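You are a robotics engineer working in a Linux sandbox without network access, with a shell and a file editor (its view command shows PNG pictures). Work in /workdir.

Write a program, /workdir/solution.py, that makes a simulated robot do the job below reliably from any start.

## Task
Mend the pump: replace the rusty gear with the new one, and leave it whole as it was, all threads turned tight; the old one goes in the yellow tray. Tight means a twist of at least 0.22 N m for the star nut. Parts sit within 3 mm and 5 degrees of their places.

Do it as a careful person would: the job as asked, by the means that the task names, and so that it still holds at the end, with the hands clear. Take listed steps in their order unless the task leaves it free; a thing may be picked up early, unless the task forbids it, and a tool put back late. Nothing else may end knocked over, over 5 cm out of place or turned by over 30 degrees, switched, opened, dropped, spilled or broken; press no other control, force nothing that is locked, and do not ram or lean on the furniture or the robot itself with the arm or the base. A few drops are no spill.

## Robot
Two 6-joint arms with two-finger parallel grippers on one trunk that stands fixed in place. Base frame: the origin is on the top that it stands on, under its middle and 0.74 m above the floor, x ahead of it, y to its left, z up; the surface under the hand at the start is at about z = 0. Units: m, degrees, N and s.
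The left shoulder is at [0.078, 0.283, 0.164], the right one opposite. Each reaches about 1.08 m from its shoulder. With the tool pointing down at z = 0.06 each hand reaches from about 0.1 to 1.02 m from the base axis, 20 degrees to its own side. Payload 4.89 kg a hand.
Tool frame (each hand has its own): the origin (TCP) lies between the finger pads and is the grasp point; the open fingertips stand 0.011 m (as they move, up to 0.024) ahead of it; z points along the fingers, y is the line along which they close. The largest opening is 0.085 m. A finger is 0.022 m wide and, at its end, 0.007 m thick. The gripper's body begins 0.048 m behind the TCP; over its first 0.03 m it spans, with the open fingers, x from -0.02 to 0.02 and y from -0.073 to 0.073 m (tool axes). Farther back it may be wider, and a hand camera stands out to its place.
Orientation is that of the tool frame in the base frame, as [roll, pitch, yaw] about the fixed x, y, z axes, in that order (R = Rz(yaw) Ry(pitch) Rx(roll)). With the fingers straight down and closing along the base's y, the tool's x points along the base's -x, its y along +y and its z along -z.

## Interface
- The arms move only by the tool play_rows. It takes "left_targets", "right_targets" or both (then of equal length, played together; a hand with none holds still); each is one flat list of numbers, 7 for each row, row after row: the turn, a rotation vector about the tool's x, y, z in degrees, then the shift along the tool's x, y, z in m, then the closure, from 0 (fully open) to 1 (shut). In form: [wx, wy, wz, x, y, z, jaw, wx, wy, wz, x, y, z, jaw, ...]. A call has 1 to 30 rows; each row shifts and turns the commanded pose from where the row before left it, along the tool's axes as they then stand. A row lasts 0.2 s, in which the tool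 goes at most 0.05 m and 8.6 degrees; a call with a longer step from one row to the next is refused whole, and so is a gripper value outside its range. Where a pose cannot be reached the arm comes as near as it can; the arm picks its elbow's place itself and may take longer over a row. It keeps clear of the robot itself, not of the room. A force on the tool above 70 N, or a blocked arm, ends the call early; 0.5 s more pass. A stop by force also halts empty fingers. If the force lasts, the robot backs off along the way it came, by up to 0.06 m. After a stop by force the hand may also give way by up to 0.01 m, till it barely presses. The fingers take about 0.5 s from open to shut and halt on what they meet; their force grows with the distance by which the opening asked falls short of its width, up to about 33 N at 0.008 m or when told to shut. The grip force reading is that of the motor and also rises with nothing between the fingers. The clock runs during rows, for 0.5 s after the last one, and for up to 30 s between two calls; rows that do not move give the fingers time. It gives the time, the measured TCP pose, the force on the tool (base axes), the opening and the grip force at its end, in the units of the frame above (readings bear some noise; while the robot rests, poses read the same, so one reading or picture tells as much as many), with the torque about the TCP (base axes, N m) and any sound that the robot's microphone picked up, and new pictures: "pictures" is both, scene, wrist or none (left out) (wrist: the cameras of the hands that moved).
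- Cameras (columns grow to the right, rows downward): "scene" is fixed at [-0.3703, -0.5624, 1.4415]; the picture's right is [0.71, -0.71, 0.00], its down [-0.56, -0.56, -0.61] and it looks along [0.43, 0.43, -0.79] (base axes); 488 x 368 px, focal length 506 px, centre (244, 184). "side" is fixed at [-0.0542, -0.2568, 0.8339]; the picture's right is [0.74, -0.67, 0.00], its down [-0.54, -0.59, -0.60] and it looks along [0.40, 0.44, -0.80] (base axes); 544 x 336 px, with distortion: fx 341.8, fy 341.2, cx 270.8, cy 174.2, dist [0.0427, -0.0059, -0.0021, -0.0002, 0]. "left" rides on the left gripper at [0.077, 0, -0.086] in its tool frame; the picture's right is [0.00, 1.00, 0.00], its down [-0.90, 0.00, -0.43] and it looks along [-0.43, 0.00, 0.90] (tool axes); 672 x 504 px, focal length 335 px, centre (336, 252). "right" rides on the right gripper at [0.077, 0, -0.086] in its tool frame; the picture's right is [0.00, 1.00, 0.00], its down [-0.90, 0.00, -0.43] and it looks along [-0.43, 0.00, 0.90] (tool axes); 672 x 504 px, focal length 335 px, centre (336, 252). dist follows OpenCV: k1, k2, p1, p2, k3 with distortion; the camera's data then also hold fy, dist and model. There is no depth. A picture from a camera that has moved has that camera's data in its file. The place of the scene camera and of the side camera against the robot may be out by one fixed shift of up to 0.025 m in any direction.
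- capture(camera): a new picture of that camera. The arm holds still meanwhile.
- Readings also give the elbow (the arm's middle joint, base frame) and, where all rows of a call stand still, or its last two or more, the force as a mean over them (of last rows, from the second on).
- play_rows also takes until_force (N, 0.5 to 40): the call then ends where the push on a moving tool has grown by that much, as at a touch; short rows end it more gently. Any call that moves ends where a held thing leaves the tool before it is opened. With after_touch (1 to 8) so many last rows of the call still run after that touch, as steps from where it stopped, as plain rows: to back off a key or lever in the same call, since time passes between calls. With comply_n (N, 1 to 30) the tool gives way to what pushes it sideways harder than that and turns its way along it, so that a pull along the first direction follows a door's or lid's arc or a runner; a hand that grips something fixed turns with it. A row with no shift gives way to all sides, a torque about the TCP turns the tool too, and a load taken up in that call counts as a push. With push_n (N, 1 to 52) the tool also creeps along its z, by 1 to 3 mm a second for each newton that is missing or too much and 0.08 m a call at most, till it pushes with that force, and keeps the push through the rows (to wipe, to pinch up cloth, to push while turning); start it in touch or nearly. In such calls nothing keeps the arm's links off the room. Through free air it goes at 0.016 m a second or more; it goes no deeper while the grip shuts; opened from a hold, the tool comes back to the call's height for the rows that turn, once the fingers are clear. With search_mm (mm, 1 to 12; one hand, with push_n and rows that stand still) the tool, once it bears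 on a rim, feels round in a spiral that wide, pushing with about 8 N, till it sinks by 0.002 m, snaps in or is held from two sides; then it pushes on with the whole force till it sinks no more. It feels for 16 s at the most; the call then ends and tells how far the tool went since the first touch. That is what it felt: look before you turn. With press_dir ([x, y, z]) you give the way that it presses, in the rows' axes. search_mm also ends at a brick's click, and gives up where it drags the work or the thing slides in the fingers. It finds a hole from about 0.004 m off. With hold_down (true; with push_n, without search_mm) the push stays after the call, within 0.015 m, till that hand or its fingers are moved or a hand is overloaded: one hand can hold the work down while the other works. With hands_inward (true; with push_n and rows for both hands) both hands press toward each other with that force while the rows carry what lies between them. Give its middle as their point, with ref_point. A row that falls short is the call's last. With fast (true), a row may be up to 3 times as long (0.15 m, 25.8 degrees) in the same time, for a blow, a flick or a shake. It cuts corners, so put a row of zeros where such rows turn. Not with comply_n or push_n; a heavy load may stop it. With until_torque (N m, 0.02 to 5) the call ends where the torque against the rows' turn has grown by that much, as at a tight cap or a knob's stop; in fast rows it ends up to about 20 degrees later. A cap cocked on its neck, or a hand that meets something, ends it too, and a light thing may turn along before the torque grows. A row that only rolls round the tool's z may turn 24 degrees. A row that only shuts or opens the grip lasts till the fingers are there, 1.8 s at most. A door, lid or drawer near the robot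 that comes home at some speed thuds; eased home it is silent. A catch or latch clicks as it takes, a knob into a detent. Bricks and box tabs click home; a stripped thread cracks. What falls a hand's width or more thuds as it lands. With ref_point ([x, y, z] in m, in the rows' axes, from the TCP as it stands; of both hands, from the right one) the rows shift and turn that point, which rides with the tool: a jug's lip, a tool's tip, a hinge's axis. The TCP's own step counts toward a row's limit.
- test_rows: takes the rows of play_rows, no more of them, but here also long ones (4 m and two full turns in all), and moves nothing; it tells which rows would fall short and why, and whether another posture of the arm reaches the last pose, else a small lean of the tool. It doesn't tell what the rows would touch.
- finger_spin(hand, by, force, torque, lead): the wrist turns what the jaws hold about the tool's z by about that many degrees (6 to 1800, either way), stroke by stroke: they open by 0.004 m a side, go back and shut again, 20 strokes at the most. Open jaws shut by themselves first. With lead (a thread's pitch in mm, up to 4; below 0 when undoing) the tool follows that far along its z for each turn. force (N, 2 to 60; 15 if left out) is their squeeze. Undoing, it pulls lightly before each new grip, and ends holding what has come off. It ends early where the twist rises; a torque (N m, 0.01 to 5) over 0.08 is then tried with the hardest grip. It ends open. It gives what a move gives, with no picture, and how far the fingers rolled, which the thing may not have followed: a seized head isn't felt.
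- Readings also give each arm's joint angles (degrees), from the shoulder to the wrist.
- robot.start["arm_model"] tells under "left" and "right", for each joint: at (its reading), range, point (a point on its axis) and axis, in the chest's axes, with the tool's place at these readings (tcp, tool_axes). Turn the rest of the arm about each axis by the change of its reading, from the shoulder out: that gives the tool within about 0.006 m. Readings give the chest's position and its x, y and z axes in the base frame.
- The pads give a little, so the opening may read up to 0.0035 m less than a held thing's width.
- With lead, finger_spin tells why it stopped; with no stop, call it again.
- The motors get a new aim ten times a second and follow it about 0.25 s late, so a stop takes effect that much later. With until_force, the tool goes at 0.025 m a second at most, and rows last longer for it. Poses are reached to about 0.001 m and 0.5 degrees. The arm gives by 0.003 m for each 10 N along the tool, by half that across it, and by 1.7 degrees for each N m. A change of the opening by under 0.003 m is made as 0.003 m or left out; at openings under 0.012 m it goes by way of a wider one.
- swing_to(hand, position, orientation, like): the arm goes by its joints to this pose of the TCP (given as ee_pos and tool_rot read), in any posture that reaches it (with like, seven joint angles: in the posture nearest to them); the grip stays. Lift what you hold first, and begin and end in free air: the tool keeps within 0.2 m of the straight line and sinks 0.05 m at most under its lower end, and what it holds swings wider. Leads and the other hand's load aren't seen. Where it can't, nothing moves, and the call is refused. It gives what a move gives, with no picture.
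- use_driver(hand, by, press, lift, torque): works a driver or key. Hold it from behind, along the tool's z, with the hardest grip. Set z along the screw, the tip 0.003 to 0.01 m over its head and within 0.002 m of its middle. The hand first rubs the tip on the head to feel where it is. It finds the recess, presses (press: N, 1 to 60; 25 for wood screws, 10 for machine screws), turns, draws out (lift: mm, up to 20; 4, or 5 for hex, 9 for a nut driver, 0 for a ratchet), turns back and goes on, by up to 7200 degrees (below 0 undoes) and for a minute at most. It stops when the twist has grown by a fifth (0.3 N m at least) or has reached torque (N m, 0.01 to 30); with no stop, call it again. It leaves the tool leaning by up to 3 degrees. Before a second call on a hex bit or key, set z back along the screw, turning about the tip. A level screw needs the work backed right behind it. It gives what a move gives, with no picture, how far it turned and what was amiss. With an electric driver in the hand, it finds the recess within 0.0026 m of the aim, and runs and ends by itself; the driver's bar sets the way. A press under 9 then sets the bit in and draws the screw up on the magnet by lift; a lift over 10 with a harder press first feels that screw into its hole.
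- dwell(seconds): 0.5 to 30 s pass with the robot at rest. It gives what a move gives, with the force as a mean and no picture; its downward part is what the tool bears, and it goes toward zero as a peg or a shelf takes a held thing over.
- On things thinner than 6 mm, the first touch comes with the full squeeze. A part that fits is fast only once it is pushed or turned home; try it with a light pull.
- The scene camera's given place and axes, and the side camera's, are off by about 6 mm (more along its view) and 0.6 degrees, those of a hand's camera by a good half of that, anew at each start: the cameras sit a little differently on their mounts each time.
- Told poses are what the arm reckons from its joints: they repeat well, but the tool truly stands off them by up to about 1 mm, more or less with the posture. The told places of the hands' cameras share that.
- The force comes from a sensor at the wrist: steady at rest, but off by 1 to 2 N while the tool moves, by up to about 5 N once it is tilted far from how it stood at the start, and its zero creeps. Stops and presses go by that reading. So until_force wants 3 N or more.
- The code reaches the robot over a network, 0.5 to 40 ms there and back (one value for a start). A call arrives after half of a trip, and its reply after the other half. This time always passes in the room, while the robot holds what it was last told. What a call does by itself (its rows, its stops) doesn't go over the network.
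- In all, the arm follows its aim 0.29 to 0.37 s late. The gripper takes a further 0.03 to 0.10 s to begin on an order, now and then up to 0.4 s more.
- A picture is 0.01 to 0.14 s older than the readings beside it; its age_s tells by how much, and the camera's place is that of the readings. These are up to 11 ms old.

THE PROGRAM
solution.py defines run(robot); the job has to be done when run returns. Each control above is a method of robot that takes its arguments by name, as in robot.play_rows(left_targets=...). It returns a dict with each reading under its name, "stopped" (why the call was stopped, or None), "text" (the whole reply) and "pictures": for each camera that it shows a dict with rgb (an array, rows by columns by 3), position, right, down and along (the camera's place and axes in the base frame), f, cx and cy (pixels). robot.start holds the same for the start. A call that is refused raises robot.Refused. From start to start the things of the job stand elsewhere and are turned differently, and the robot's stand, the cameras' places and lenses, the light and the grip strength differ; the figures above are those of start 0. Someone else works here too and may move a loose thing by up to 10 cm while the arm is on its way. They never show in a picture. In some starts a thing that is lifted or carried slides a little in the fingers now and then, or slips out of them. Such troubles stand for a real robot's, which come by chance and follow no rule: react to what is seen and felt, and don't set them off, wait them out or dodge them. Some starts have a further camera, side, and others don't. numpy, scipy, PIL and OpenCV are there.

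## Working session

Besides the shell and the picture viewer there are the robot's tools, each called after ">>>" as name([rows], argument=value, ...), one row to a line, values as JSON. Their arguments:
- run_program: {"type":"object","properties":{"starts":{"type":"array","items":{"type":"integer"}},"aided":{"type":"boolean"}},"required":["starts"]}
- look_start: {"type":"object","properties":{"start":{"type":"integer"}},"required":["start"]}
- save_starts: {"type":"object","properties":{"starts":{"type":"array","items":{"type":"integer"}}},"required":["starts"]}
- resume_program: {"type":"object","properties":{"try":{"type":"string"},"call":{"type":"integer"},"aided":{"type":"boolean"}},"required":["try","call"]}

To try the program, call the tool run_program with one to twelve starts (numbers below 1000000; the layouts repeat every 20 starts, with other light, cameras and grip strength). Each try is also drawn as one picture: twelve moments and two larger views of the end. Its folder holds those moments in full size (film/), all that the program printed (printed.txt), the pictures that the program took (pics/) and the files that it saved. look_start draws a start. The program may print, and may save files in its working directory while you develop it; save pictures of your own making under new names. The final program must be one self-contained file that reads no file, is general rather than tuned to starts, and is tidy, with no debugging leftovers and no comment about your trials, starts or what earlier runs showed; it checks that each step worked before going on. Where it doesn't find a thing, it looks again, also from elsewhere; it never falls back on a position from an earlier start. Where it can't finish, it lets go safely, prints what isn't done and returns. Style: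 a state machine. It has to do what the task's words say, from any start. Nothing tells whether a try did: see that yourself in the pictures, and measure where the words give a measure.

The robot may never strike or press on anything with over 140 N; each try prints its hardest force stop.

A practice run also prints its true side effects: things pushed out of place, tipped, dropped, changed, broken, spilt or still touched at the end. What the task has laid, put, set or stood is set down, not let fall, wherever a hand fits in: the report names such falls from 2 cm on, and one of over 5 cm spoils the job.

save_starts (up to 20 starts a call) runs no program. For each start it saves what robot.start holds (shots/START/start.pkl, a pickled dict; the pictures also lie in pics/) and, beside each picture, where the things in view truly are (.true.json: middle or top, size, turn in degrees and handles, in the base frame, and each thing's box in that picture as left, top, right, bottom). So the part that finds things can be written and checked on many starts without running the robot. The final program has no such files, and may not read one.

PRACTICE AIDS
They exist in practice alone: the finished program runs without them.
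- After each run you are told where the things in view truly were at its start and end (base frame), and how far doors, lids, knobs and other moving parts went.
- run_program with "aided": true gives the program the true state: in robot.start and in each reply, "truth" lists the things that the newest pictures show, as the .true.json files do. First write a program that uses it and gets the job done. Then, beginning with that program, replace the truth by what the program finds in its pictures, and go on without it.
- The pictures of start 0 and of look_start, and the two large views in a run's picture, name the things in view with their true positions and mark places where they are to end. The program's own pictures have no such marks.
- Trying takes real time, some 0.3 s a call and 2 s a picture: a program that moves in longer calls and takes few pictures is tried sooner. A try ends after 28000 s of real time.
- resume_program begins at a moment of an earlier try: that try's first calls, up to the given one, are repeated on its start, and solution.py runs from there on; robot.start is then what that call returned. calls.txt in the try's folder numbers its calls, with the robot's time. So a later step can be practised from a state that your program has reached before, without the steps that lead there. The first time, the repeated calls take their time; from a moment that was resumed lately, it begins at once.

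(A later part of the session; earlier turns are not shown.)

```bash
cd /workdir; sed -n 1,360p src/g_job.py
```

```text
# ------------------------------------------------------------------------------------------ job

SURVEY = [hand_pose(x, y, 0.41, yaw, tilt) for x, y, yaw, tilt in
          [(0.44, -0.03, 90, 15), (0.24, -0.1, 90, 20), (0.2, 0.14, 90, 5), (0.42, 0.14, 90, 0),
           (0.3, 0.25, 180, 0), (0.2, 0.25, 90, 0), (0.3, -0.05, 0, 0), (0.3, -0.15, 180, 0), (0.45, -0.2, 90, 0)]]
LEFT_RETREAT = [hand_pose(x, y, 0.5, yaw) for x, y, yaw in [(0.4, 0.7, 45), (0.02, 0.92, 100), (-0.33, 0.75, 145)]]
BENCH_MIDDLE, BENCH_RADIUS = (0.25, 0.0), 0.45
DRIVE_SEAT = shift(-AXLE * MM, 0, 0.03)
SHAFT_TOP, STUD_TOP, TRAY_FLOOR = 0.096, 0.087, 0.004
LEAD, SPIN_OPENING = 0.00125 / 360, 0.06
SEATING_TORQUE, AIMED_TORQUE, LEAST_TORQUE = 0.08, 0.42, 0.3
GEAR_GRIPS = [Grip(0.0181, 30, 0.023), Grip(0.0405, 30, 0.002, 0.018)]
COVER_GRIPS = [Grip(0.058, 180, 0.003), Grip(0.058, 180, 0.008)]
NUT_GRIPS = [Grip(0.0357, 60, 0.011), Grip(0.038, 30, 0.011)]
TILTS = (-30, -15, 0, 20, 40, 58)
ATTEMPTS = 12


class Job:
    """The state machine: each state is a method that does its work, checks it and returns the next.

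    make_room > survey > look_back > measure_pump, then the steps, each from begin_step to end_step:
        take off    find > reach > grasp > lift > park, or find > reach_for_nut > unscrew > lift > park
        discard     find > reach > grasp > lift > discard
        fit         (read_teeth >) find > reach > grasp > lift > fit, or ... > lift > offer_nut > start_thread
        tighten     find > reach_for_nut > run_down > tighten
    and inspect at last.  A slip or a setback leads by recover to the step's beginning, a part that the
    fingers cannot get at to make_way and dislodge, and too many setbacks to give_up.
    """

    def __init__(self, robot):
        self.robot, self.arm, self.camera = robot, Arm(robot, 'right'), Camera()
        self.pump, self.tray = Thing('pump', WHOLE_PUMP), Thing('tray', TRAY, sure=0.55)
        idler = shift(AXLE * MM, 0, 0.03)
        self.old_gear = Part('rusty gear', OLD_GEAR, 'pump', idler, GEAR_GRIPS, sure=0.35)
        self.new_gear = Part('new gear', NEW_GEAR, 'bench', idler, GEAR_GRIPS, sure=0.45)
        self.plate = Part('bearing plate', PLATE, 'pump', shift(z=0.05), [Grip(0.058, 180, -0.003)])
        self.cover = Part('cover', COVER, 'pump', shift(z=0.06), COVER_GRIPS, sure=0.6)
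        self.nuts = [Part('front star nut', NUT, 'pump', shift(STUD * MM, 0, 0.078), NUT_GRIPS),
                     Part('rear star nut', NUT, 'pump', shift(-STUD * MM, 0, 0.078), NUT_GRIPS, floor=0.0945)]
        self.parts = [*self.nuts, self.cover, self.plate, self.old_gear, self.new_gear]
        self.planner = Planner(self.arm, [self.pump, self.tray, *self.parts])
        self.steps = [*(('take off', part) for part in self.parts[:4]), ('discard', self.old_gear),
                      *(('fit', part) for part in (self.new_gear, self.plate, self.cover)),
                      *((task, nut) for nut in self.nuts for task in ('fit', 'tighten'))]
        self.views, self.sweep, self.setbacks, self.dead_ends = [], None, 0, []
        self.restart = self.make_room

    @property
    def task(self):
        return self.steps[0][0]

    @property
    def part(self):
        return self.steps[0][1]

    @property
    def bench(self):
        return self.pump.pose[2, 3]

    def run(self):
        state = self.restart
        while state:
            try:
                state = state()
            except (Slipped, Setback, self.robot.Refused) as trouble:
                state = self.after(trouble, state)

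    def after(self, trouble, state):
        if isinstance(trouble, Slipped):
            self.part.place, self.part.pose = 'bench', self.part.shape.lay(self.arm.pose @ self.part.held, self.bench)
            self.part.tumbled, trouble = True, f'the {self.part.name} slipped out of the fingers'
        elif self.steps and self.setbacks >= 1:
            self.part.tumbled = True
        print(f'{state.__name__}: {trouble}')
        return None if state == self.give_up else self.again(self.recover, 1)

    def again(self, state, cost=0.5):
        """Go back to a state, unless this step has used up its attempts."""
        self.setbacks += cost
        return state if self.setbacks < ATTEMPTS else self.give_up

    # ---- seeing

    def look(self):
        return View(self.robot.capture(camera='right')['pictures']['right'], self.arm.pose, self.arm.width, self.camera)

    def shows_at(self, view, thing, pose):
        """Whether a thing shows at or very near a pose, which is then noted."""
        lowest = thing.shape.lowest(pose)
        pose = refine([view], thing.shape, pose, ROLLING if thing.tumbled else SLIDING)
        if likeness(view, thing.shape, pose) < thing.sure:
            return False
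        thing.seen_at(thing.shape.lay(pose, lowest))
        return True

    def singled_out(self, thing, hits):
        """The poses among (likeness, pose) that are surely this thing's, not those of one that looks the same."""
        twins = [other.pose for other in self.parts if other is not thing and other.shape is thing.shape]
        if thing is self.new_gear:
            twins.append(self.pump.pose @ DRIVE_SEAT)
        return [pose for score, pose in hits if score > thing.sure and all(apart(pose, twin) > 0.015 for twin in twins)]

    def sight(self, view, thing, radius=0.13):
        """Whether a loose thing shows, upright or as it lay, within a radius; its pose is then noted."""
        if self.shows_at(view, thing, thing.pose):
            return True
        for height in {self.bench, thing.shape.lowest(thing.pose)}:
            poses = self.singled_out(thing, detect(view, thing.shape, thing.pose[:2, 3], radius, shift(z=height)))
            if poses:
                thing.seen_at(min(poses, key=lambda pose: apart(pose, thing.pose)))
                return True
        return False

    def rests(self, part, pose):
        """Whether a part at a pose would lie on the bench or on a known thing."""
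        body, height = apply(pose, part.shape.skin), part.shape.lowest(pose) - self.bench
        gaps = [thing.distance(body).min() for thing in self.planner.obstacles([part])]
        return height > -0.004 and min([height] + gaps) < 0.005

    def sight_tumbled(self, views, part, radius):
        """Whether a part shows, lying in any way, in the last picture and another; its pose is then noted."""
        grounds = [(part.pose[:2, 3], radius, self.bench + 0.003)]
        grounds += [(self.pump.pose[:2, 3], 0.08, self.bench + height) for height in (0.04, 0.07)]
        hits = detect_tumbled(views, part.shape, grounds, self.planner.room)
        poses = [pose for pose in self.singled_out(part, hits) if self.rests(part, pose)]
        if not poses:
            return False
        part.seen_at(poses[0])
        if part.shape.lowest(part.pose) < self.bench + 0.003:
            part.pose = settle_on(views, part.shape, part.pose, self.bench)
            part.tumbled = tilt_of(part.pose) > 3
        return True

    def notice_moves(self, views, newcomer=None):
        """Look for the loose things whose places show bare in the last picture, or are taken by a newcomer."""
        view = views[-1]
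        for thing in self.planner.obstacles([self.pump, newcomer]):
            spots = apply(thing.pose, np.array([spot for spot, _ in thing.shape.spots_at(thing.pose)]))
            bare = sample(view.colours['bench'] & view.clear, view.project(spots), cv2.INTER_NEAREST).mean()
            ousted = newcomer in self.parts and thing.distance(apply(newcomer.pose, newcomer.shape.skin)).min() < -0.003
            if (bare > 0.2 or ousted) and not self.sight(view, thing) and (bare > 0.6 or ousted):
                thing.lost, thing.tumbled = True, thing in self.parts
                if thing.tumbled and len(views) > 1:
                    self.sight_tumbled(views, thing, 0.15)

    def seek(self, thing):
        """Look for a loose thing from over its last place, then from ever farther off."""
        near, views = list(self.planner.lookouts(thing.pose[:2, 3])), []
        for count, pose in enumerate(near + SURVEY):
            if not self.planner.go(pose):
                continue
            views.append(self.look())
            radius = 0.15 if count < len(near) else BENCH_RADIUS
            if thing in self.parts and apart(thing.pose, self.pump.pose @ thing.seat) < 0.05:
                if self.see_in_pump(views[-1], thing):
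                    return
            if (len(views) > 1 and self.sight_tumbled(views[-3:], thing, radius) if thing.tumbled
                    else self.sight(views[-1], thing, radius)):
                return self.notice_moves(views[-3:], thing)
        thing.tumbled = thing in self.parts
        raise Setback(f'the {thing.name} is not to be found')

    def see_in_pump(self, view, part):
        """Whether a part shows in its seat, or a nut on its stud; its turn and height are then noted."""
        seat = self.pump.pose @ part.seat
        heights = np.arange(0, 0.0081, 0.002) if part in self.nuts else [0.0]
        yaws = np.arange(0, part.shape.period, 10) if part.shape.period < 180 else [0.0]
        sigma = [0.0005, 0.0005, 0.001 if part in self.nuts else 0.0003, 0.1, 0.1, 5]
        poses = [refine([view], part.shape, seat @ level(0, 0, z, yaw), sigma, (4, 2, 1.5))
                 for z in heights for yaw in yaws]
        best = max(poses, key=lambda pose: likeness(view, part.shape, pose))
        if likeness(view, part.shape, best) < part.sure or apart(best, seat) > 0.003:
            return False
        part.place, part.tumbled, part.lost = 'pump', False, False
        part.pose = level(*seat[:2, 3], max(best[2, 3], seat[2, 3]), yaw_of(best))
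        return True

    def check_grip(self, view):
        """Measure how the part sits in the fingers; False if it does not show there."""
        score, held = pose_in_hand(view, self.part.shape, self.part.held)
        if score > self.part.sure:
            self.part.held = held
        return score > self.part.sure

    # ---- handling

    def rise(self):
        """Draw the hand straight up from whatever it has been at."""
        target = self.planner.cruising(shift(z=0.005) @ self.arm.aim, self.planner.outline(self.arm.opening))
        self.arm.move(target)

    def let_go(self, place):
        part = self.part
        part.place, part.pose = place, self.arm.pose @ part.held
        self.arm.holding = None
        self.arm.grip(min(OPEN, self.arm.width + 0.018))
        self.rise()

    def height_of_load(self):
        return (self.arm.pose @ self.part.held)[2, 3]

    def free_spots(self):
        """Poses on the bench for the held part, the handiest first, as long as they leave room."""
        part, planner = self.part, self.planner
        span = np.arange(-0.36, 0.361, 0.015)
        places = np.array([(*(self.pump.pose[:2, 3] + offset), 0.0) for offset in itertools.product(span, span)])
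        free = planner.room.distance(places)
        for thing in planner.obstacles():
            berth = 0.13 if self.task == 'move aside' and thing is self.steps[1][1] else 0.04
            places, free = (array[thing.distance(places + (0, 0, 0.002)) > berth] for array in (places, free))
        costs = (np.linalg.norm(places - self.pump.pose[:3, 3], axis=1) + 0.6 * np.maximum(0, 0.11 - free)
                 + planner.crampedness(places))
        options = sorted((cost + 0.0004 * abs(turned), *place[:2], turned) for turned in (0, -45, 45, -90, 90)
                         for cost, place, gap in zip(costs, places, free) if gap > 0.04)
        lying = hand_pose(0, 0, 0, planner.HANDY_YAW, np.clip(pitch_of(part.held), TILTS[0], TILTS[-1])) @ part.held
        lying = part.shape.lay(frame(lying[:3, :3]), self.bench)
        load, hand = apply(part.held, part.shape.skin), hand_points(part.grip.width + 0.024)
        for margin in (0.032, 0.015):
            for _, x, y, turned in options:
                spot = level(x, y, 0, turned) @ lying
                tool = spot @ invert(part.held)
                if (planner.clearance([tool], load) > margin
                        and planner.clearance([tool, upright(tool, spot)], hand) > margin / 2):
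                    yield spot

    def carry_over(self, spots, leeway=0.0):
        """Carry the held part over the first of these poses that is in reach; returns that pose.

        With leeway, an upright hand must also reach the places that far around it.
        """
        refused = []
        for spot in spots:
            if any(apart(spot, other) < 0.02 and angle_between(spot, other) < 10 for other in refused):
                continue
            tool = spot @ invert(self.part.held)
            around = [shift(*offset) @ upright(tool, spot) for offset in circle(leeway, corners=6) if leeway]
            if self.planner.go(shift(z=0.06) @ tool, then=[shift(z=-0.012) @ tool, *around]):
                return spot
            refused.append(spot)
            if len(refused) > 60:
                break
        raise Setback(f'no place for the {self.part.name} is in reach')

    def set_down(self, spot):
        """Lower the held part until it stands, and let go."""
        part, tool = self.part, spot @ invert(self.part.held)
        if not self.arm.feel(shift(z=0.012) @ tool, 4, step=0.005):
            if not self.arm.feel(shift(z=-0.008) @ tool, 4, step=0.002):
                raise Setback(f'the {part.name} met nothing to stand on')
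        if self.height_of_load() > spot[2, 3] + 0.01:
            raise Setback(f'something is in the way of the {part.name}')
        self.let_go('bench')
        part.pose = level(*part.pose[:2, 3], part.shape.lowest(spot), yaw_of(part.pose))
        part.tumbled = tilt_of(spot) > 20

    def put_on_bench(self):
        for _ in range(3):
            spot = self.carry_over(self.free_spots(), 0.03)
            view = self.look()
            self.notice_moves([view])
            self.check_grip(view)
            if self.planner.clearance([spot @ invert(self.part.held)], self.planner.outline(SHUT)) > 0.008:
                return self.set_down(spot)
        raise Setback('the bench has no free place')

    def sweeps(self, nut_yaw, tool_pose):
        """Half turns of the wrist, as lists of poses by rising yaw, that begin square to a nut's lobes."""
        outline, options = hand_points(SPIN_OPENING), []
        bearing = self.arm.bearing(tool_pose(0))
        for low in bearing + wrap(nut_yaw + np.arange(0, 360, 60) - bearing):
            if -165 < low - bearing < -15:
                poses = [tool_pose(low + turned) for turned in range(0, 181, 30)]
                gap = self.planner.clearance(poses, outline, [self.pump])
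                options.append((abs(low - 30) / 180 - 100 * min(gap, 0.02), low, poses))
        return [(low, poses) for _, low, poses in sorted(options, key=lambda option: option[0])]

    def regrip(self, yaw):
        """Let go of the nut on its stud, roll to a yaw and grip it again."""
        arm, heading = self.arm, self.arm.heading(self.arm.aim)
        arm.play(arm.rest(SPIN_OPENING) + arm.rows([self.part.tool_pose(heading)], SPIN_OPENING)
                 + arm.roll(yaw - heading, 0, SPIN_OPENING), free=True)
        arm.play(arm.rows([self.part.tool_pose(yaw)], SPIN_OPENING) + arm.rest(SHUT))
        if not -0.003 < arm.width - self.part.grip.width < 0.006:
            raise Setback(f'the {self.part.name} is not between the fingers')

    def wind_up(self):
        """Take a new grip for tightening, as far back as the lobes allow; returns the stroke to be had."""
        heading = self.arm.heading(self.arm.aim)
        heading += 60 * ((self.sweep + 181 - heading) // 60)
        self.regrip(heading)
        return heading - self.sweep

    def held_by_thread(self):
        """Pull lightly at the gripped nut; if it holds, ease off again."""
        arm, before = self.arm, self.arm.pose[2, 3]
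        arm.play(arm.rows([at_height(arm.aim, before + 0.0035)], SHUT) + arm.rest(SHUT, 2))
        if arm.pose[2, 3] - before > 0.0017:
            return False
        arm.play(arm.rows([at_height(arm.aim, before)], SHUT))
        return True

    def work_in(self, tool, twist):
        """Press the held part on lightly and feel round with it, so that it may drop home."""
        arm = self.arm
        tool, axis = at_height(tool, arm.aim[2, 3]), (tool @ self.part.held)[:3, 3]
        poses = [shift(*axis) @ level(size * 0.0016 * math.cos(k), size * 0.0016 * math.sin(k), 0,
                                      size * twist * math.sin(0.7 * k)) @ shift(*-axis) @ tool
                 for k, size in enumerate(np.r_[np.linspace(0.3, 1, 22), 0.5, 0])]
        arm.play(arm.rows(poses, SHUT) + arm.rest(SHUT, 2), push_n=6)

    # ---- states: getting to know the bench

    def make_room(self):
        left = Arm(self.robot, 'left')
        left.move(at_height(left.aim, 0.48), *LEFT_RETREAT)
        self.arm.move(at_height(self.arm.aim, 0.42))
        self.restart = self.survey
        return self.survey

    def survey(self):
        wanted = [self.pump, self.tray, self.new_gear]
        self.views, hits = [], {thing: [] for thing in wanted}
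        for pose in SURVEY:
            if not self.planner.go(pose, OPEN):
                continue
            self.views.append(self.look())
            for thing in wanted:
                hits[thing] += [pose for score, pose in detect(self.views[-1], thing.shape, BENCH_MIDDLE, BENCH_RADIUS)
                                if score > thing.sure]
            if len(self.views) >= 4 + self.setbacks and all(hits.values()):
                break
        for thing in wanted:
            if not hits[thing]:
                raise Setback(f'the {thing.name} is not to be found')
            thing.seen_at(max(hits[thing], key=lambda pose: sum(
                likeness(view, thing.shape, refine([view], thing.shape, pose)) ** 2 for view in self.views)))
        self.planner.map_room(self.views)
        return self.look_back

    def look_back(self):
        """Add a picture from the bench's far side, which shows the space over whatever leans away."""
        x, y = self.pump.pose[:2, 3]
        if self.planner.go(hand_pose(min(x + 0.3, self.planner.room.far_side() - 0.17), y + 0.03, 0.41, 180)):
            self.views.append(self.look())
            self.planner.map_room(self.views)
        return self.measure_pump

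    def measure_pump(self):
        x, y = self.pump.pose[:2, 3]
        outline, close = hand_points(OPEN), []
        overhead = hand_pose(0, 0, 0, 90, CAMERA_TILT)
        overhead = shift(*((x, y, 0.298) - (overhead @ CAMERA_MOUNT)[:3, 3])) @ overhead
        for pose in [overhead] + [hand_pose(x, y, 0.18, yaw) for yaw in (210, 150, 30, 90, -30)]:
            for higher in (0.0, 0.04, 0.08):
                raised = shift(z=higher) @ pose
                if len(close) < 5 and self.planner.clearance([raised], outline) > 0 and self.planner.go(raised):
                    close.append(self.look())
                    break
```

```bash
cd /workdir; sed -n 361,710p src/g_job.py
```

```text
        if len(close) < 3:
            raise Setback('the pump cannot be seen from near by')
        self.pump.pose = calibrate(close + self.views, calibrate(close, self.pump.pose))
        if np.median([likeness(view, WHOLE_PUMP, self.pump.pose) for view in close]) < self.pump.sure:
            self.camera.mount = CAMERA_MOUNT
            raise Setback('the pump does not look as it should')
        for thing in (self.tray, self.new_gear):
            thing.pose = refine(self.views, thing.shape, at_height(thing.pose, self.bench))
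        for part in self.parts[:5]:
            part.seen_at(self.pump.pose @ part.seat)
        self.planner.map_room(self.views + close)
        self.restart, self.setbacks = self.begin_step, 0
        return self.begin_step

    # ---- states: one step

    def begin_step(self):
        return self.read_teeth if self.steps[0] == ('fit', self.new_gear) else self.find

    def end_step(self):
        if self.task != 'move aside':
            self.setbacks, self.dead_ends = 0, []
        self.steps.pop(0)
        if not self.steps:
            self.restart = self.inspect
        return self.restart

    def read_teeth(self):
        """See that the pocket is empty, and how the new gear must be turned to mesh."""
        drive = self.pump.pose @ DRIVE_SEAT
        for yaw in (90, 30, 150):
            if self.planner.go(hand_pose(*drive[:2, 3], 0.15, yaw), OPEN):
                view = self.look()
                poses = [refine([view], DRIVE_GEAR, drive @ turn('z', start), [0.0005, 0.0005, 0.0002, 0.1, 0.1, 5],
                                (4, 2, 1.5, 1.5)) for start in (0, 10, 20)]
                best = max(poses, key=lambda pose: likeness(view, DRIVE_GEAR, pose))
                if likeness(view, DRIVE_GEAR, best) > 0.45:
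                    self.new_gear.seat = level(AXLE * MM, 0, 0.03, 15 - yaw_of(invert(drive) @ best))
                    return self.find
        raise Setback('the drive gear does not show')

    def find(self):
        part = self.part
        if part.place != 'pump':
            self.seek(part)
        elif not any(self.planner.go(hand_pose(*part.pose[:2, 3], 0.16, yaw), OPEN)
                     and self.see_in_pump(self.look(), part) for yaw in (90, 30, 150)):
            part.place, part.pose = 'bench', at_height(part.pose, self.bench)
            raise Setback(f'the {part.name} does not show in the pump')
        if part.place == 'pump':
            return self.reach_for_nut if part in self.nuts else self.reach
        if part.stuck is None or apart(part.stuck, part.pose) > 0.005:
            return self.reach
        may_stay = self.task == 'move aside' or (self.task == 'discard' and self.in_tray())
        return self.end_step if may_stay else self.make_way

    def make_way(self):
        """Have a loose part moved aside if it lies close to the one that could not be gripped."""
        body, loose = apply(self.part.pose, self.part.shape.skin), self.planner.obstacles([self.part])
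        for _, other in self.steps:
            if other in loose and other.stuck is None and other.distance(body).min() < 0.04:
                self.part.stuck = None
                self.steps.insert(0, ('move aside', other))
                return self.begin_step
        return self.dislodge

    def dislodge(self):
        """Drag a part that could not be gripped where it lies into the open, with the fingertips on its top."""
        part, arm = self.part, self.arm
        part.tumbled = True
        for other in self.parts:
            other.stuck = None
        self.dead_ends.append(part.pose)
        for tool, drag in self.planner.drags(part, self.dead_ends):
            if self.planner.go(shift(z=0.02) @ tool, SHUT, then=[tool, drag @ tool]):
                if not arm.feel(at_height(tool, self.bench + fingertip(SHUT) + 0.006), 4):
                    raise Setback(f'the {part.name} is no longer where it was')
                arm.play(arm.rows(arm.trace([drag @ arm.aim], 0.003), SHUT), until_force=25,
                         push_n=12 if part in (self.plate, self.cover) else 5, press_dir=(-tool[2, :3]).tolist())
                self.rise()
                arm.grip(OPEN)
                return self.find
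        return self.reach

    def reach(self):
        """Bring the open hand over the part, turned the way that leaves most room, and upright if it can be."""
        part, planner, options = self.part, self.planner, []
        if part.place == 'pump':
            yaws, tilts, ignore = yaw_of(self.pump.pose) + np.array([0, 180]), [0], [self.pump]
        else:
            yaws, tilts, ignore = part.grip_yaws(), TILTS, [part]
        for yaw, tilt in itertools.product(yaws, tilts):
            tool = part.tool_pose(yaw, tilt)
            pitch = pitch_of(invert(tool) @ part.pose)
            last_tilt = np.clip(pitch, TILTS[0], TILTS[-1])
            cost = planner.awkwardness(tool) + (abs(tilt) + abs(last_tilt)) / 16 + abs(pitch - last_tilt) / 3
            if self.task == 'fit' and part.grip.flats == 180:
                cost += 2 * planner.awkwardness(self.pump.pose @ part.seat @ invert(part.pose) @ tool)
            for opening in (min(OPEN, part.grip.width + slack) for slack in (0.024, 0.01)):
                swept = np.vstack([hand_points(width) for width in np.arange(opening, part.grip.width, -0.004)])
                gap = planner.clearance([tool], swept, ignore)
                if gap > 0 or part.place == 'pump':
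                    options.append((cost - 20 * opening - 200 * min(gap, 0.01), yaw, tilt, opening))
        for _, yaw, tilt, opening in sorted(options):
            tool = part.tool_pose(yaw, tilt)
            if planner.go(shift(z=0.05) @ tool, opening, then=[tool]):
                part.held = invert(tool) @ part.pose
                return self.grasp
        part.stuck = part.pose
        raise Setback(f'the fingers cannot get at the {part.name}')

    def grasp(self):
        part, arm = self.part, self.arm
        part.stuck = part.pose
        if part.place != 'pump':
            if not self.shows_at(self.look(), part, part.pose):
                raise Setback(f'the {part.name} is no longer where it was')
            arm.move(shift(z=0.045) @ part.pose @ invert(part.held))
        if arm.feel(part.pose @ invert(part.held), 5, step=0.004):
            raise Setback(f'the fingers met something over the {part.name}')
        if part.place != 'pump' and not self.shows_at(self.look(), part, part.pose):
            raise Setback(f'the {part.name} is no longer where it was')
        opening = arm.opening
        arm.grip(SHUT)
        if abs(arm.width - part.grip.width) > (0.008 if tilt_of(part.pose) > 10 else 0.002):
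            arm.grip(opening)
            raise Setback(f'the fingers did not close on the {part.name} as they should')
        if part.place != 'pump':
            self.shows_at(self.look(), part, part.pose)
        part.held, part.stuck = invert(arm.pose) @ part.pose, None
        return self.lift

    def reach_for_nut(self):
        nut = self.part
        for self.sweep, poses in self.sweeps(yaw_of(nut.pose), nut.tool_pose):
            if self.task == 'tighten':
                poses.reverse()
            if self.planner.go(shift(z=0.025) @ poses[0], SPIN_OPENING, then=poses[::3]):
                if self.arm.feel(poses[0], 5, step=0.004):
                    raise Setback(f'the fingers met something over the {nut.name}')
                return self.run_down if self.task == 'tighten' else self.unscrew
        raise Setback(f'the {nut.name} is out of reach')

    def unscrew(self):
        nut, arm = self.part, self.arm
        for _ in range(20):
            self.regrip(self.sweep)
            arm.play(arm.roll(180, 180 * LEAD, SHUT))
            nut.pose = at_height(nut.pose, min(nut.pose[2, 3] + 180 * LEAD, self.bench + STUD_TOP - 0.001))
            held = invert(arm.pose) @ level(*nut.pose[:3, 3], arm.heading(arm.pose))
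            if nut.pose[2, 3] > self.bench + STUD_TOP - 0.004 and not self.held_by_thread():
                nut.held = held
                return self.lift
        raise Setback(f'the {nut.name} does not come off')

    def lift(self):
        part, arm = self.part, self.arm
        came_from, part.place, arm.holding = part.place, 'hand', arm.width
        clear = shift(z=SHAFT_TOP + 0.006 - self.height_of_load()) @ arm.aim
        if apart(part.pose, self.pump.pose) < 0.07 and arm.feel(clear, 25, step=0.005):
            arm.feel(shift(z=part.pose[2, 3] - self.height_of_load()) @ arm.aim, 30)
            self.let_go(came_from)
            raise Setback(f'the {part.name} jams')
        if self.task in ('take off', 'move aside'):
            return self.park
        if tilt_of(part.pose) > 5 or abs(pitch_of(part.held)) > 10:
            return self.again(self.recover)
        return self.discard if self.task == 'discard' else self.offer_nut if part in self.nuts else self.fit

    def park(self):
        self.put_on_bench()
        if self.part.tumbled or not self.sight(self.look(), self.part):
            self.seek(self.part)
        return self.end_step

    def in_tray(self):
        return bool(np.all(np.abs((invert(self.tray.pose) @ self.old_gear.pose)[:2, 3]) < (0.065, 0.045)))

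    def tray_spots(self):
        """Poses in the tray for the held gear, the handiest first; beside a base the hand has to lean."""
        gear, tray, planner, options = self.part, self.tray, self.planner, []
        in_hand = yaw_of(hand_pose(0, 0, 0, planner.HANDY_YAW) @ gear.held)
        for x, y, turned, lean in itertools.product(np.linspace(-0.044, 0.044, 5), (0, -0.024, 0.024),
                                                    (0, -60, 60), (0, 15)):
            place = apply(tray.pose, np.array([x, y, TRAY_FLOOR + gear.shape.radius * math.sin(math.radians(lean))]))
            cost = math.hypot(x, y) + 0.2 * planner.crampedness(place) + 0.0004 * abs(turned) + 0.003 * lean
            options.append((cost, planner.leaning(level(*place, in_hand + turned), lean)))
        outline = planner.outline(gear.grip.width + 0.018)
        for _, spot in sorted(options, key=lambda option: option[0]):
            if planner.clearance([spot @ invert(gear.held)], outline, [tray]) > 0.005:
                yield spot

    def discard(self):
        gear, tray = self.part, self.tray
        spot = self.carry_over(self.tray_spots())
        expected, view = tray.pose, self.look()
        if not self.sight(view, tray):
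            self.seek(tray)
            return self.again(self.discard)
        if apart(tray.pose, expected) > 0.005:
            return self.again(self.discard)
        self.check_grip(view)
        self.set_down(spot)
        view = self.look()
        for thing in (tray, gear):
            if not self.sight(view, thing):
                self.seek(thing)
        if not self.in_tray():
            raise Setback('the rusty gear is not in the tray')
        return self.end_step

    def fit(self):
        part, arm = self.part, self.arm
        seat = self.pump.pose @ part.seat
        if part.shape.period < 180:
            seat = min((seat @ turn('z', yaw) for yaw in range(0, 360, part.shape.period)),
                       key=lambda pose: abs(wrap(yaw_of(pose @ invert(part.held) @ DOWN) - yaw_of(self.pump.pose), 180))
                       + 20 * self.planner.awkwardness(pose @ invert(part.held)))
        hover = at_height(seat, self.bench + SHAFT_TOP + 0.015)
        if not self.planner.go(hover @ invert(part.held), then=[seat @ invert(part.held)]):
            raise Setback(f'the seat of the {part.name} is out of reach')
        if not self.check_grip(self.look()):
            raise Setback(f'the {part.name} does not show in the fingers')
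        arm.move(shift(z=-0.008) @ hover @ invert(part.held))
        for attempt in range(6):
            if not arm.feel(shift(z=-0.009) @ seat @ invert(part.held), 7):
                raise Setback(f'the {part.name} met no seat')
            if self.height_of_load() > seat[2, 3] + 0.005:
                self.check_grip(self.look())
            if self.height_of_load() < seat[2, 3] + 0.005:
                self.let_go('pump')
                if not self.see_in_pump(self.look(), part):
                    raise Setback(f'the {part.name} does not show in its seat')
                return self.end_step
            tool = seat @ invert(part.held)
            if attempt % 2:
                self.work_in(tool, 5 if part is self.new_gear else 1.2)
            arm.move(at_height(tool, arm.pose[2, 3] + 0.003))
        raise Setback(f'the {part.name} does not go home')

    def offer_nut(self):
        """Set the held nut on the tip of its stud."""
        nut, arm = self.part, self.arm
        x, y = (self.pump.pose @ nut.seat)[:2, 3]

        def tool_pose(yaw):
            return level(x, y, self.bench + STUD_TOP, yaw_of(hand_pose(0, 0, 0, yaw) @ nut.held)) @ invert(nut.held)

        for self.sweep, poses in self.sweeps(30, tool_pose):
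            if self.planner.go(shift(z=0.02) @ poses[-1], then=poses[::-3]):
                break
        else:
            raise Setback(f'the stud of the {nut.name} is out of reach')
        if not self.check_grip(self.look()):
            raise Setback(f'the {nut.name} does not show in the fingers')
        tool = tool_pose(self.sweep + 180)
        arm.move(shift(z=0.008) @ tool)
        if not arm.feel(shift(z=-0.009) @ tool, 4, step=0.002):
            raise Setback(f'the {nut.name} missed its stud')
        return self.start_thread

    def start_thread(self):
        nut, arm = self.part, self.arm
        nut.pose = at_height(self.pump.pose @ nut.seat, self.height_of_load())
        axis, pressed = nut.pose[:3, 3], shift(z=-0.0015) @ arm.aim
        arm.play(arm.rows([shift(*axis) @ level(0, 0, -turned * LEAD, -turned) @ shift(*-axis) @ pressed
                           for turned in np.linspace(0, 180, 24)], SHUT))
        if not self.held_by_thread():
            raise Setback(f'the thread of the {nut.name} has not caught')
        self.let_go('pump')
        return self.end_step

    def run_down(self):
        """Spin the nut down its stud until it bears on the cover."""
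        nut, arm = self.part, self.arm
        lowest = (self.pump.pose @ nut.seat)[2, 3]
        for _ in range(20):
            stroke, speed = self.wind_up(), 8 if nut.pose[2, 3] < lowest + 0.0022 else 24
            stopped = arm.play(arm.roll(-stroke, -stroke * LEAD, SHUT, speed), until_torque=SEATING_TORQUE)
            turned = self.sweep + stroke - arm.heading(arm.aim)
            nut.pose = at_height(nut.pose, max(lowest, nut.pose[2, 3] - turned * LEAD))
            if stopped:
                return self.tighten
        raise Setback(f'the {nut.name} does not run down')

    def tighten(self):
        """Turn on by small steps, reading the twist at rest after each."""
        nut, arm = self.part, self.arm
        self.wind_up()
        zero, width, twists, most = arm.torque, arm.width, [0.0, 0.0], 0.0
        for count in range(25):
            arm.play(arm.roll(-3, 0, SHUT) + arm.rest(SHUT, 2))
            twists.append(arm.torque - zero)
            most = max(most, np.median(twists[-3:]))
            if count == 4 and most < SEATING_TORQUE:
                return self.again(self.run_down)
            if most > AIMED_TORQUE or arm.width > width + 0.001:
                break
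        arm.grip(SPIN_OPENING)
        self.rise()
        if most < LEAST_TORQUE:
            raise Setback(f'the {nut.name} is not tight yet')
        if not self.see_in_pump(self.look(), nut) or nut.pose[2, 3] > (self.pump.pose @ nut.seat)[2, 3] + 0.002:
            raise Setback(f'the {nut.name} is not down on the cover')
        return self.end_step

    # ---- states: setbacks and the end

    def recover(self):
        """Get the hand free and empty, so that the step can begin anew."""
        if self.steps and self.part.place == 'hand':
            self.rise()
            self.put_on_bench()
        else:
            if self.arm.opening < 0.01:
                self.arm.grip(min(OPEN, self.arm.width + 0.018))
            self.rise()
            self.arm.grip(OPEN)
        return self.restart

    def inspect(self):
        if not self.planner.go(hand_pose(*self.pump.pose[:2, 3], 0.2, 90), OPEN):
            raise Setback('the pump is out of reach')
        if likeness(self.look(), WHOLE_PUMP, self.pump.pose) < self.pump.sure:
            raise Setback('the pump does not look whole')
        self.seek(self.tray)
        self.seek(self.old_gear)
        if not self.in_tray():
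            self.steps, self.restart = [('discard', self.old_gear)], self.begin_step
            return self.begin_step
        self.arm.move(at_height(self.arm.aim, 0.27))
        print('The pump is mended and the rusty gear is in the tray.')
        return None

    def give_up(self):
        undone = [f'{task} the {part.name}' for task, part in self.steps] or ['the last check']
        print('Not done: ' + ', '.join(undone))
        self.recover()
        return None


def run(robot):
    Job(robot).run()
```

```bash
cd /workdir; sed -n 140,260p runs/041_start63/log.txt | cut -c1-220; ls runs/041_start63 | head -30; ls runs/041_start63/*.pkl | tail -20
```

```text
DROP 3 0.115 0.015
== recover ('fit', 'bearing plate')  clock 623 real 1002 cpu 89 call 102
    play 2  [175.3 167.7 141.8  71.7   0.2] e [-0.1  0.1  0.3] F [-0.3  0.5 -0.5] Mz -0.02 w 63.7  
    play 1  [175.3 167.8 141.8  71.7   0.2] e [-0.1  0.2  0.3] F [-0.6  0.5 -0.6] Mz -0.02 w 84.7  
== find ('fit', 'bearing plate')  clock 625 real 1003 cpu 89 call 104
    play 6  [175.1 167.2 170.3  90.1   0.1] e [-0.3 -0.4  0.2] F [ 0.1  0.4 -0.5] Mz -0.01 w 84.7  
  look 24 [175.1 167.2 170.3  90.1   0.1] w 84.7
    see_in_pump bearing plate False [ 175.5  167.7   -0.  -108.3    0.1] 0.00 true [0.075, 0.152, 0.005] -108.0 180
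    play 15  [175.2 167.3 199.5 179.9   0.2] e [-0.3 -0.3 -0.4] F [ 0.  -0.1 -0.3] Mz 0.00 w 84.7  
  look 25 [175.2 167.3 199.5 179.9   0.2] w 84.7
    see_in_pump bearing plate False [ 175.5  167.7   -0.  -108.3    0.1] 0.00 true [0.075, 0.152, 0.005] -108.0 180
    tumbled 11s 0.97 [ 74. 152.  -1.  72.   0.] | 0.97 [ 74. 152.  -1.  72.   0.] | 0.97 [  74.  152.   -1. -108.    0.] | 0.46 [ 68. 153.  -3.  69.  38.]
    sight_tumbled bearing plate True False [  74.2  151.5   -0.5 -108.3    0. ] mid [ 74.2 151.5   4.5] true [0.075, 0.152, 0.005] -108.0 180
== reach ('fit', 'bearing plate')  clock 631 real 1021 cpu 100 call 110
    play 19  [ 74.3 151.5  70.7  71.7   0.1] e [ 0.1 -0.   0.2] F [-0.3  0.5 -0.6] Mz 0.02 w 81.5  
== grasp ('fit', 'bearing plate')  clock 646 real 1030 cpu 100 call 112
  look 26 [ 74.3 151.5  70.7  71.7   0.1] w 81.5
    shows_at bearing plate True [  74.7  152.    -0.5 -108.3    0.1] 0.96 true [0.075, 0.152, 0.005] -108.0 180
    play 2  [ 74.6 152.7  65.1  71.7   0.1] e [-0.1  0.6 -0.3] F [-0.5  0.6 -0.1] Mz 0.01 w 81.5  
    play 12 {'until_force': 5} [ 74.6 152.5  21.3  71.7   0.1] e [-0.1  0.4  0.7] F [-0.1  0.2  0.2] Mz 0.01 w 81.5  
  look 27 [ 74.6 152.5  21.3  71.7   0.1] w 81.5
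    shows_at bearing plate True [  74.6  152.1   -0.4 -108.4    0.1] 0.96 true [0.075, 0.152, 0.005] -108.0 180
    play 1  [ 74.5 152.1  21.4  71.7   0.3] e [-0.2  0.   0.8] F [0.2 1.1 0.8] Mz 0.00 w 58.1  
  look 28 [ 74.5 152.1  21.4  71.7   0.3] w 58.1
    shows_at bearing plate True [  74.4  151.6   -0.3 -108.2    0.2] 0.95 true [0.074, 0.151, 0.005] -108.0 180
== lift ('fit', 'bearing plate')  clock 653 real 1038 cpu 101 call 118
DONE after setbacks 1 held [  -0.6    0.   -21.7 -179.9    0.2]
    play 11  [208.1 118.8 136.9  95.4   0.1] e [-0.  -0.4  0.2] F [-0.5  0.3 -5.7] Mz 0.00 w 58.1  
    play 3  [208.  118.9 137.   95.4   0.1] e [-0.1 -0.4  0.3] F [-0.6  0.2 -0.2] Mz 0.00 w 63.7  
DROP 4 0.115 0.0
== recover ('fit', 'bearing plate')  clock 657 real 1043 cpu 101 call 121
    play 2  [207.8 118.9 142.5  95.4   0.1] e [-0.3 -0.3  0.6] F [-0.2  0.9 -0.5] Mz -0.01 w 63.7  
    play 1  [207.8 118.9 142.5  95.4   0.1] e [-0.3 -0.3  0.6] F [-0.2  0.8 -0.7] Mz -0.01 w 84.7  
== find ('fit', 'bearing plate')  clock 659 real 1045 cpu 101 call 123
    play 2  [207.9 118.2 170.2  90.2   0.2] e [-0.1 -0.1  0.2] F [-0.4  0.2 -0.2] Mz 0.00 w 84.7  
  look 29 [207.9 118.2 170.2  90.2   0.2] w 84.7
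    see_in_pump bearing plate False [208.  118.3  -0.  -84.5   0.3] 0.00 
    play 15  [ 208.   118.2  200.1 -180.     0.1] e [ 0.  -0.1  0.1] F [-0.7  0.2 -0.3] Mz 0.00 w 84.7  
  look 30 [ 208.   118.2  200.1 -180.     0.1] w 84.7
    see_in_pump bearing plate False [208.  118.3  -0.  -84.5   0.3] 0.00 
    tumbled 7s 0.40 [290. 163.  -1. 103.   1.] | 0.38 [290. 164.  -1. -77.   0.] | 0.38 [301. 129.  -1. -76.  35.] | 0.25 [297. 127.  25. 102.  26.]
    sight_tumbled bearing plate False True [208.  118.3  -0.  -84.5   0.3] mid [208.  118.3   5. ] 
    play 26  [208.2 118.2 199.8   0.1   0.2] e [ 0.2 -0.1 -0.2] F [-0.2  0.6  0.3] Mz -0.01 w 84.7  
  look 31 [208.2 118.2 199.8   0.1   0.2] w 84.7
    see_in_pump bearing plate False [208.  118.3  -0.  -84.5   0.3] 0.00 
    tumbled 9s 0.97 [299. 127.  -1. -77.   0.] | 0.97 [299. 127.  -1. -77.   0.] | 0.48 [291. 123.  10. 102.   4.] | 0.46 [303. 129.   3. -77.  41.]
    sight_tumbled bearing plate True False [298.5 127.3  -0.6 -77.    0. ] mid [298.5 127.4   4.4] 
== reach ('fit', 'bearing plate')  clock 676 real 1076 cpu 118 call 132
!!  Setback the fingers cannot get at the bearing plate [208.2 118.2 199.8 -53.  179.8]
== recover ('fit', 'bearing plate')  clock 676 real 1077 cpu 118 call 132
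    play 2  [208.3 118.1 205.1   0.1   0.2] e [ 0.3 -0.2  0.1] F [-0.7  0.7 -0.6] Mz -0.01 w 84.7  
    play 1  [208.3 118.2 205.1   0.1   0.2] e [ 0.3 -0.1  0.1] F [-0.7  0.9 -0.6] Mz -0.01 w 84.7  
== find ('fit', 'bearing plate')  clock 688 real 1083 cpu 118 call 134
    play 15  [298.8 126.6 170.6  90.    0. ] e [ 0.2 -0.6  0.5] F [-0.8  0.   0.1] Mz 0.01 w 84.7  
  look 32 [298.8 126.6 170.6  90.    0. ] w 84.7
    play 15  [299.1 127.5 200.5 179.8   0.1] e [0.5 0.1 0.4] F [-0.5  0.3  0.4] Mz 0.00 w 84.7  
  look 33 [299.1 127.5 200.5 179.8   0.1] w 84.7
    tumbled 6s 0.28 [291. 164.  14. -80.  30.] | 0.26 [304. 126.  35. 106.  24.] | 0.24 [281. 135.   3. -77.  79.] | 0.21 [288. 127.   1.  74.   9.]
    sight_tumbled bearing plate False True [298.5 127.3  -0.6 -77.    0. ] mid [298.5 127.4   4.4] 
    play 26  [299.1 127.2 200.    0.2   0.2] e [ 0.5 -0.1  0. ] F [ 0.3  0.2 -0.5] Mz 0.00 w 84.7  
  look 34 [299.1 127.2 200.    0.2   0.2] w 84.7
    tumbled 7s 0.94 [298. 127.  -1. 103.   0.] | 0.94 [298. 127.  -1. -77.   0.] | 0.57 [302. 128.  -1. -77.  27.] | 0.39 [294. 128.  23.  97.  26.]
    sight_tumbled bearing plate True False [298.4 127.4  -0.8 -77.    0. ] mid [298.4 127.4   4.2] 
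== make_way ('fit', 'bearing plate')  clock 707 real 1114 cpu 132 call 143
== dislodge ('fit', 'bearing plate')  clock 707 real 1114 cpu 132 call 143
== reach ('fit', 'bearing plate')  clock 707 real 1116 cpu 134 call 143
!!  Setback the fingers cannot get at the bearing plate [ 299.1  127.2  200.  -179.8  179.8]
== recover ('fit', 'bearing plate')  clock 707 real 1116 cpu 134 call 143
    play 2  [299.  127.1 205.    0.2   0.2] e [ 0.4 -0.2 -0. ] F [ 0.1 -0.1 -0.3] Mz 0.00 w 84.7  
    play 1  [299.  127.  204.9   0.2   0.2] e [ 0.4 -0.3 -0.1] F [ 0.   0.3 -0.2] Mz 0.00 w 84.7  
== find ('fit', 'bearing plate')  clock 719 real 1125 cpu 134 call 145
    play 15  [299.1 127.1 169.6  90.1   0.3] e [ 0.6 -0.3 -0.3] F [-0.8 -0.1  0.2] Mz 0.00 w 84.7  
  look 35 [299.1 127.1 169.6  90.1   0.3] w 84.7
    play 15  [ 299.1  127.3  200.5 -179.9    0.3] e [ 0.6 -0.1  0.4] F [-0.2  0.6 -0.4] Mz 0.00 w 84.7  
  look 36 [ 299.1  127.3  200.5 -179.9    0.3] w 84.7
    tumbled 4s 0.30 [289. 165.   9. -77.  25.] | 0.23 [281. 134.   4. -77.  79.] | 0.20 [287. 109.   4. -77.  79.] | 0.20 [ 236.  142.   28. -151.   73.]
    sight_tumbled bearing plate False True [298.4 127.4  -0.8 -77.    0. ] mid [298.4 127.4   4.2] 
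    play 26  [299.2 127.1 199.8  -0.1   0.1] e [ 0.7 -0.3 -0.2] F [-0.8  0.4 -0.4] Mz 0.00 w 84.7  
  look 37 [299.2 127.1 199.8  -0.1   0.1] w 84.7
    tumbled 8s 0.95 [298. 127.  -1. -77.   0.] | 0.95 [298. 127.  -1. 103.   0.] | 0.57 [302. 128.  -1. -77.  28.] | 0.39 [290. 163.  -1. -77.   0.]
    sight_tumbled bearing plate True False [298.4 127.4  -0.7 -77.    0. ] mid [298.4 127.4   4.3] 
== make_way ('fit', 'bearing plate')  clock 736 real 1158 cpu 146 call 154
== dislodge ('fit', 'bearing plate')  clock 736 real 1158 cpu 146 call 154
== reach ('fit', 'bearing plate')  clock 736 real 1161 cpu 149 call 154
!!  Setback the fingers cannot get at the bearing plate [299.2 127.1 199.8 179.9 179.9]
== recover ('fit', 'bearing plate')  clock 736 real 1161 cpu 149 call 154
    play 2  [299.  126.9 205.2  -0.1   0.1] e [ 0.4 -0.4  0.2] F [-0.8  0.6 -0.2] Mz -0.01 w 84.7  
    play 1  [298.9 126.8 205.   -0.1   0.1] e [ 0.3 -0.5 -0. ] F [-0.6  0.6  0.1] Mz -0.02 w 84.7  
== find ('fit', 'bearing plate')  clock 749 real 1170 cpu 149 call 156
    play 15  [298.2 127.  170.3  89.8   0.2] e [-0.1 -0.4  0.3] F [-0.5  0.5  0.1] Mz 0.00 w 84.7  
  look 38 [298.2 127.  170.3  89.8   0.2] w 84.7
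    play 15  [298.6 127.5 200.1 179.8   0.2] e [0.2 0.1 0.1] F [-0.8  0.2 -0.8] Mz -0.01 w 84.7  
  look 39 [298.6 127.5 200.1 179.8   0.2] w 84.7
    tumbled 4s 0.28 [289. 165.  10. -77.  29.] | 0.23 [281. 134.   3. -77.  79.] | 0.21 [285. 160.  14. -66.  15.] | 0.21 [291. 119.   8. 129.  10.]
    sight_tumbled bearing plate False True [298.4 127.4  -0.7 -77.    0. ] mid [298.4 127.4   4.3] 
    play 26  [298.3 127.1 199.6   0.4   0.3] e [-0.1 -0.3 -0.3] F [-0.1  0.9 -0.2] Mz 0.00 w 84.7  
  look 40 [298.3 127.1 199.6   0.4   0.3] w 84.7
    tumbled 7s 0.94 [298. 127.  -1. -77.   0.] | 0.94 [298. 127.  -1. 103.   0.] | 0.56 [296. 128.   8. -74.  15.] | 0.55 [302. 128.   1. -77.  26.]
    sight_tumbled bearing plate True False [298.4 127.4  -0.7 -77.1   0. ] mid [298.4 127.4   4.3] 
== make_way ('fit', 'bearing plate')  clock 766 real 1201 cpu 161 call 165
== dislodge ('fit', 'bearing plate')  clock 766 real 1201 cpu 161 call 165
== reach ('fit', 'bearing plate')  clock 766 real 1203 cpu 164 call 165
!!  Setback the fingers cannot get at the bearing plate [298.3 127.1 199.6 143.5 179.7]
== recover ('fit', 'bearing plate')  clock 766 real 1203 cpu 164 call 165
    play 2  [298.6 127.2 205.    0.4   0.3] e [ 0.2 -0.2  0. ] F [ 0.1  0.3 -0.4] Mz -0.02 w 84.7  
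    play 1  [298.5 127.1 204.9   0.4   0.3] e [ 0.1 -0.3 -0.1] F [ 0.1  0.3 -0.7] Mz -0.02 w 84.7  
== find ('fit', 'bearing plate')  clock 778 real 1215 cpu 164 call 167
    play 15  [298.6 127.2 170.   90.1   0.1] e [ 0.1 -0.1 -0. ] F [-0.5  0.1  0.4] Mz 0.00 w 84.7  
  look 41 [298.6 127.2 170.   90.1   0.1] w 84.7
    play 15  [298.7 127.6 200.  179.8   0.3] e [0.2 0.2 0. ] F [ 0.1 -0.1  0. ] Mz -0.01 w 84.7  
  look 42 [298.7 127.6 200.  179.8   0.3] w 84.7
    tumbled 5s 0.30 [289. 165.  10. -78.  28.] | 0.22 [280. 137.   3. -77.  79.] | 0.21 [291. 119.   8. 129.  10.] | 0.20 [304. 123.  25. 118.  29.]
    sight_tumbled bearing plate False True [298.4 127.4  -0.7 -77.1   0. ] mid [298.4 127.4   4.3] 
    play 26  [298.7 127.2 199.6   0.1   0.1] e [ 0.2 -0.1 -0.3] F [-0.1 -0.1 -0.1] Mz 0.00 w 84.7  
  look 43 [298.7 127.2 199.6   0.1   0.1] w 84.7
    tumbled 9s 0.95 [298. 127.  -1. -77.   0.] | 0.95 [298. 127.  -1. 103.   0.] | 0.60 [300. 128.  -1. -77.  18.] | 0.53 [296. 127.   8. -74.  16.]
    sight_tumbled bearing plate True False [298.3 127.3  -1.  -77.    0. ] mid [298.3 127.3   4. ] 
== make_way ('fit', 'bearing plate')  clock 796 real 1252 cpu 178 call 176
== dislodge ('fit', 'bearing plate')  clock 796 real 1252 cpu 178 call 176
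== reach ('fit', 'bearing plate')  clock 796 real 1255 cpu 181 call 176
!!  Setback the fingers cannot get at the bearing plate [ 298.7  127.2  199.6 -179.9  179.9]
calls.txt
film
film.png
log.txt
pics
printed.txt
solution.py
st003_recover.pk
st005_find.pk
st011_reach.pk
st011_recover.pk
st013_find.pk
st019_dislodge.pk
st019_make_way.pk
st025_find.pk
st031_reach.pk
st033_grasp.pk
st039_lift.pk
st042_recover.pk
st044_find.pk
st050_reach.pk
st050_recover.pk
st052_find.pk
st058_dislodge.pk
st058_make_way.pk
st065_find.pk
st071_reach.pk
st073_grasp.pk
st079_lift.pk
st079_recover.pk
runs/041_start63/v042.pkl
runs/041_start63/v043.pkl
runs/041_start63/v044.pkl
runs/041_start63/v045.pkl
runs/041_start63/v046.pkl
runs/041_start63/v047.pkl
runs/041_start63/v048.pkl
runs/041_start63/v049.pkl
runs/041_start63/v050.pkl
runs/041_start63/v051.pkl
runs/041_start63/v052.pkl
runs/041_start63/v053.pkl
runs/041_start63/v054.pkl
runs/041_start63/v055.pkl
runs/041_start63/v056.pkl
runs/041_start63/v057.pkl
runs/041_start63/v058.pkl
runs/041_start63/v059.pkl
runs/041_start63/v060.pkl
runs/041_start63/v061.pkl
```

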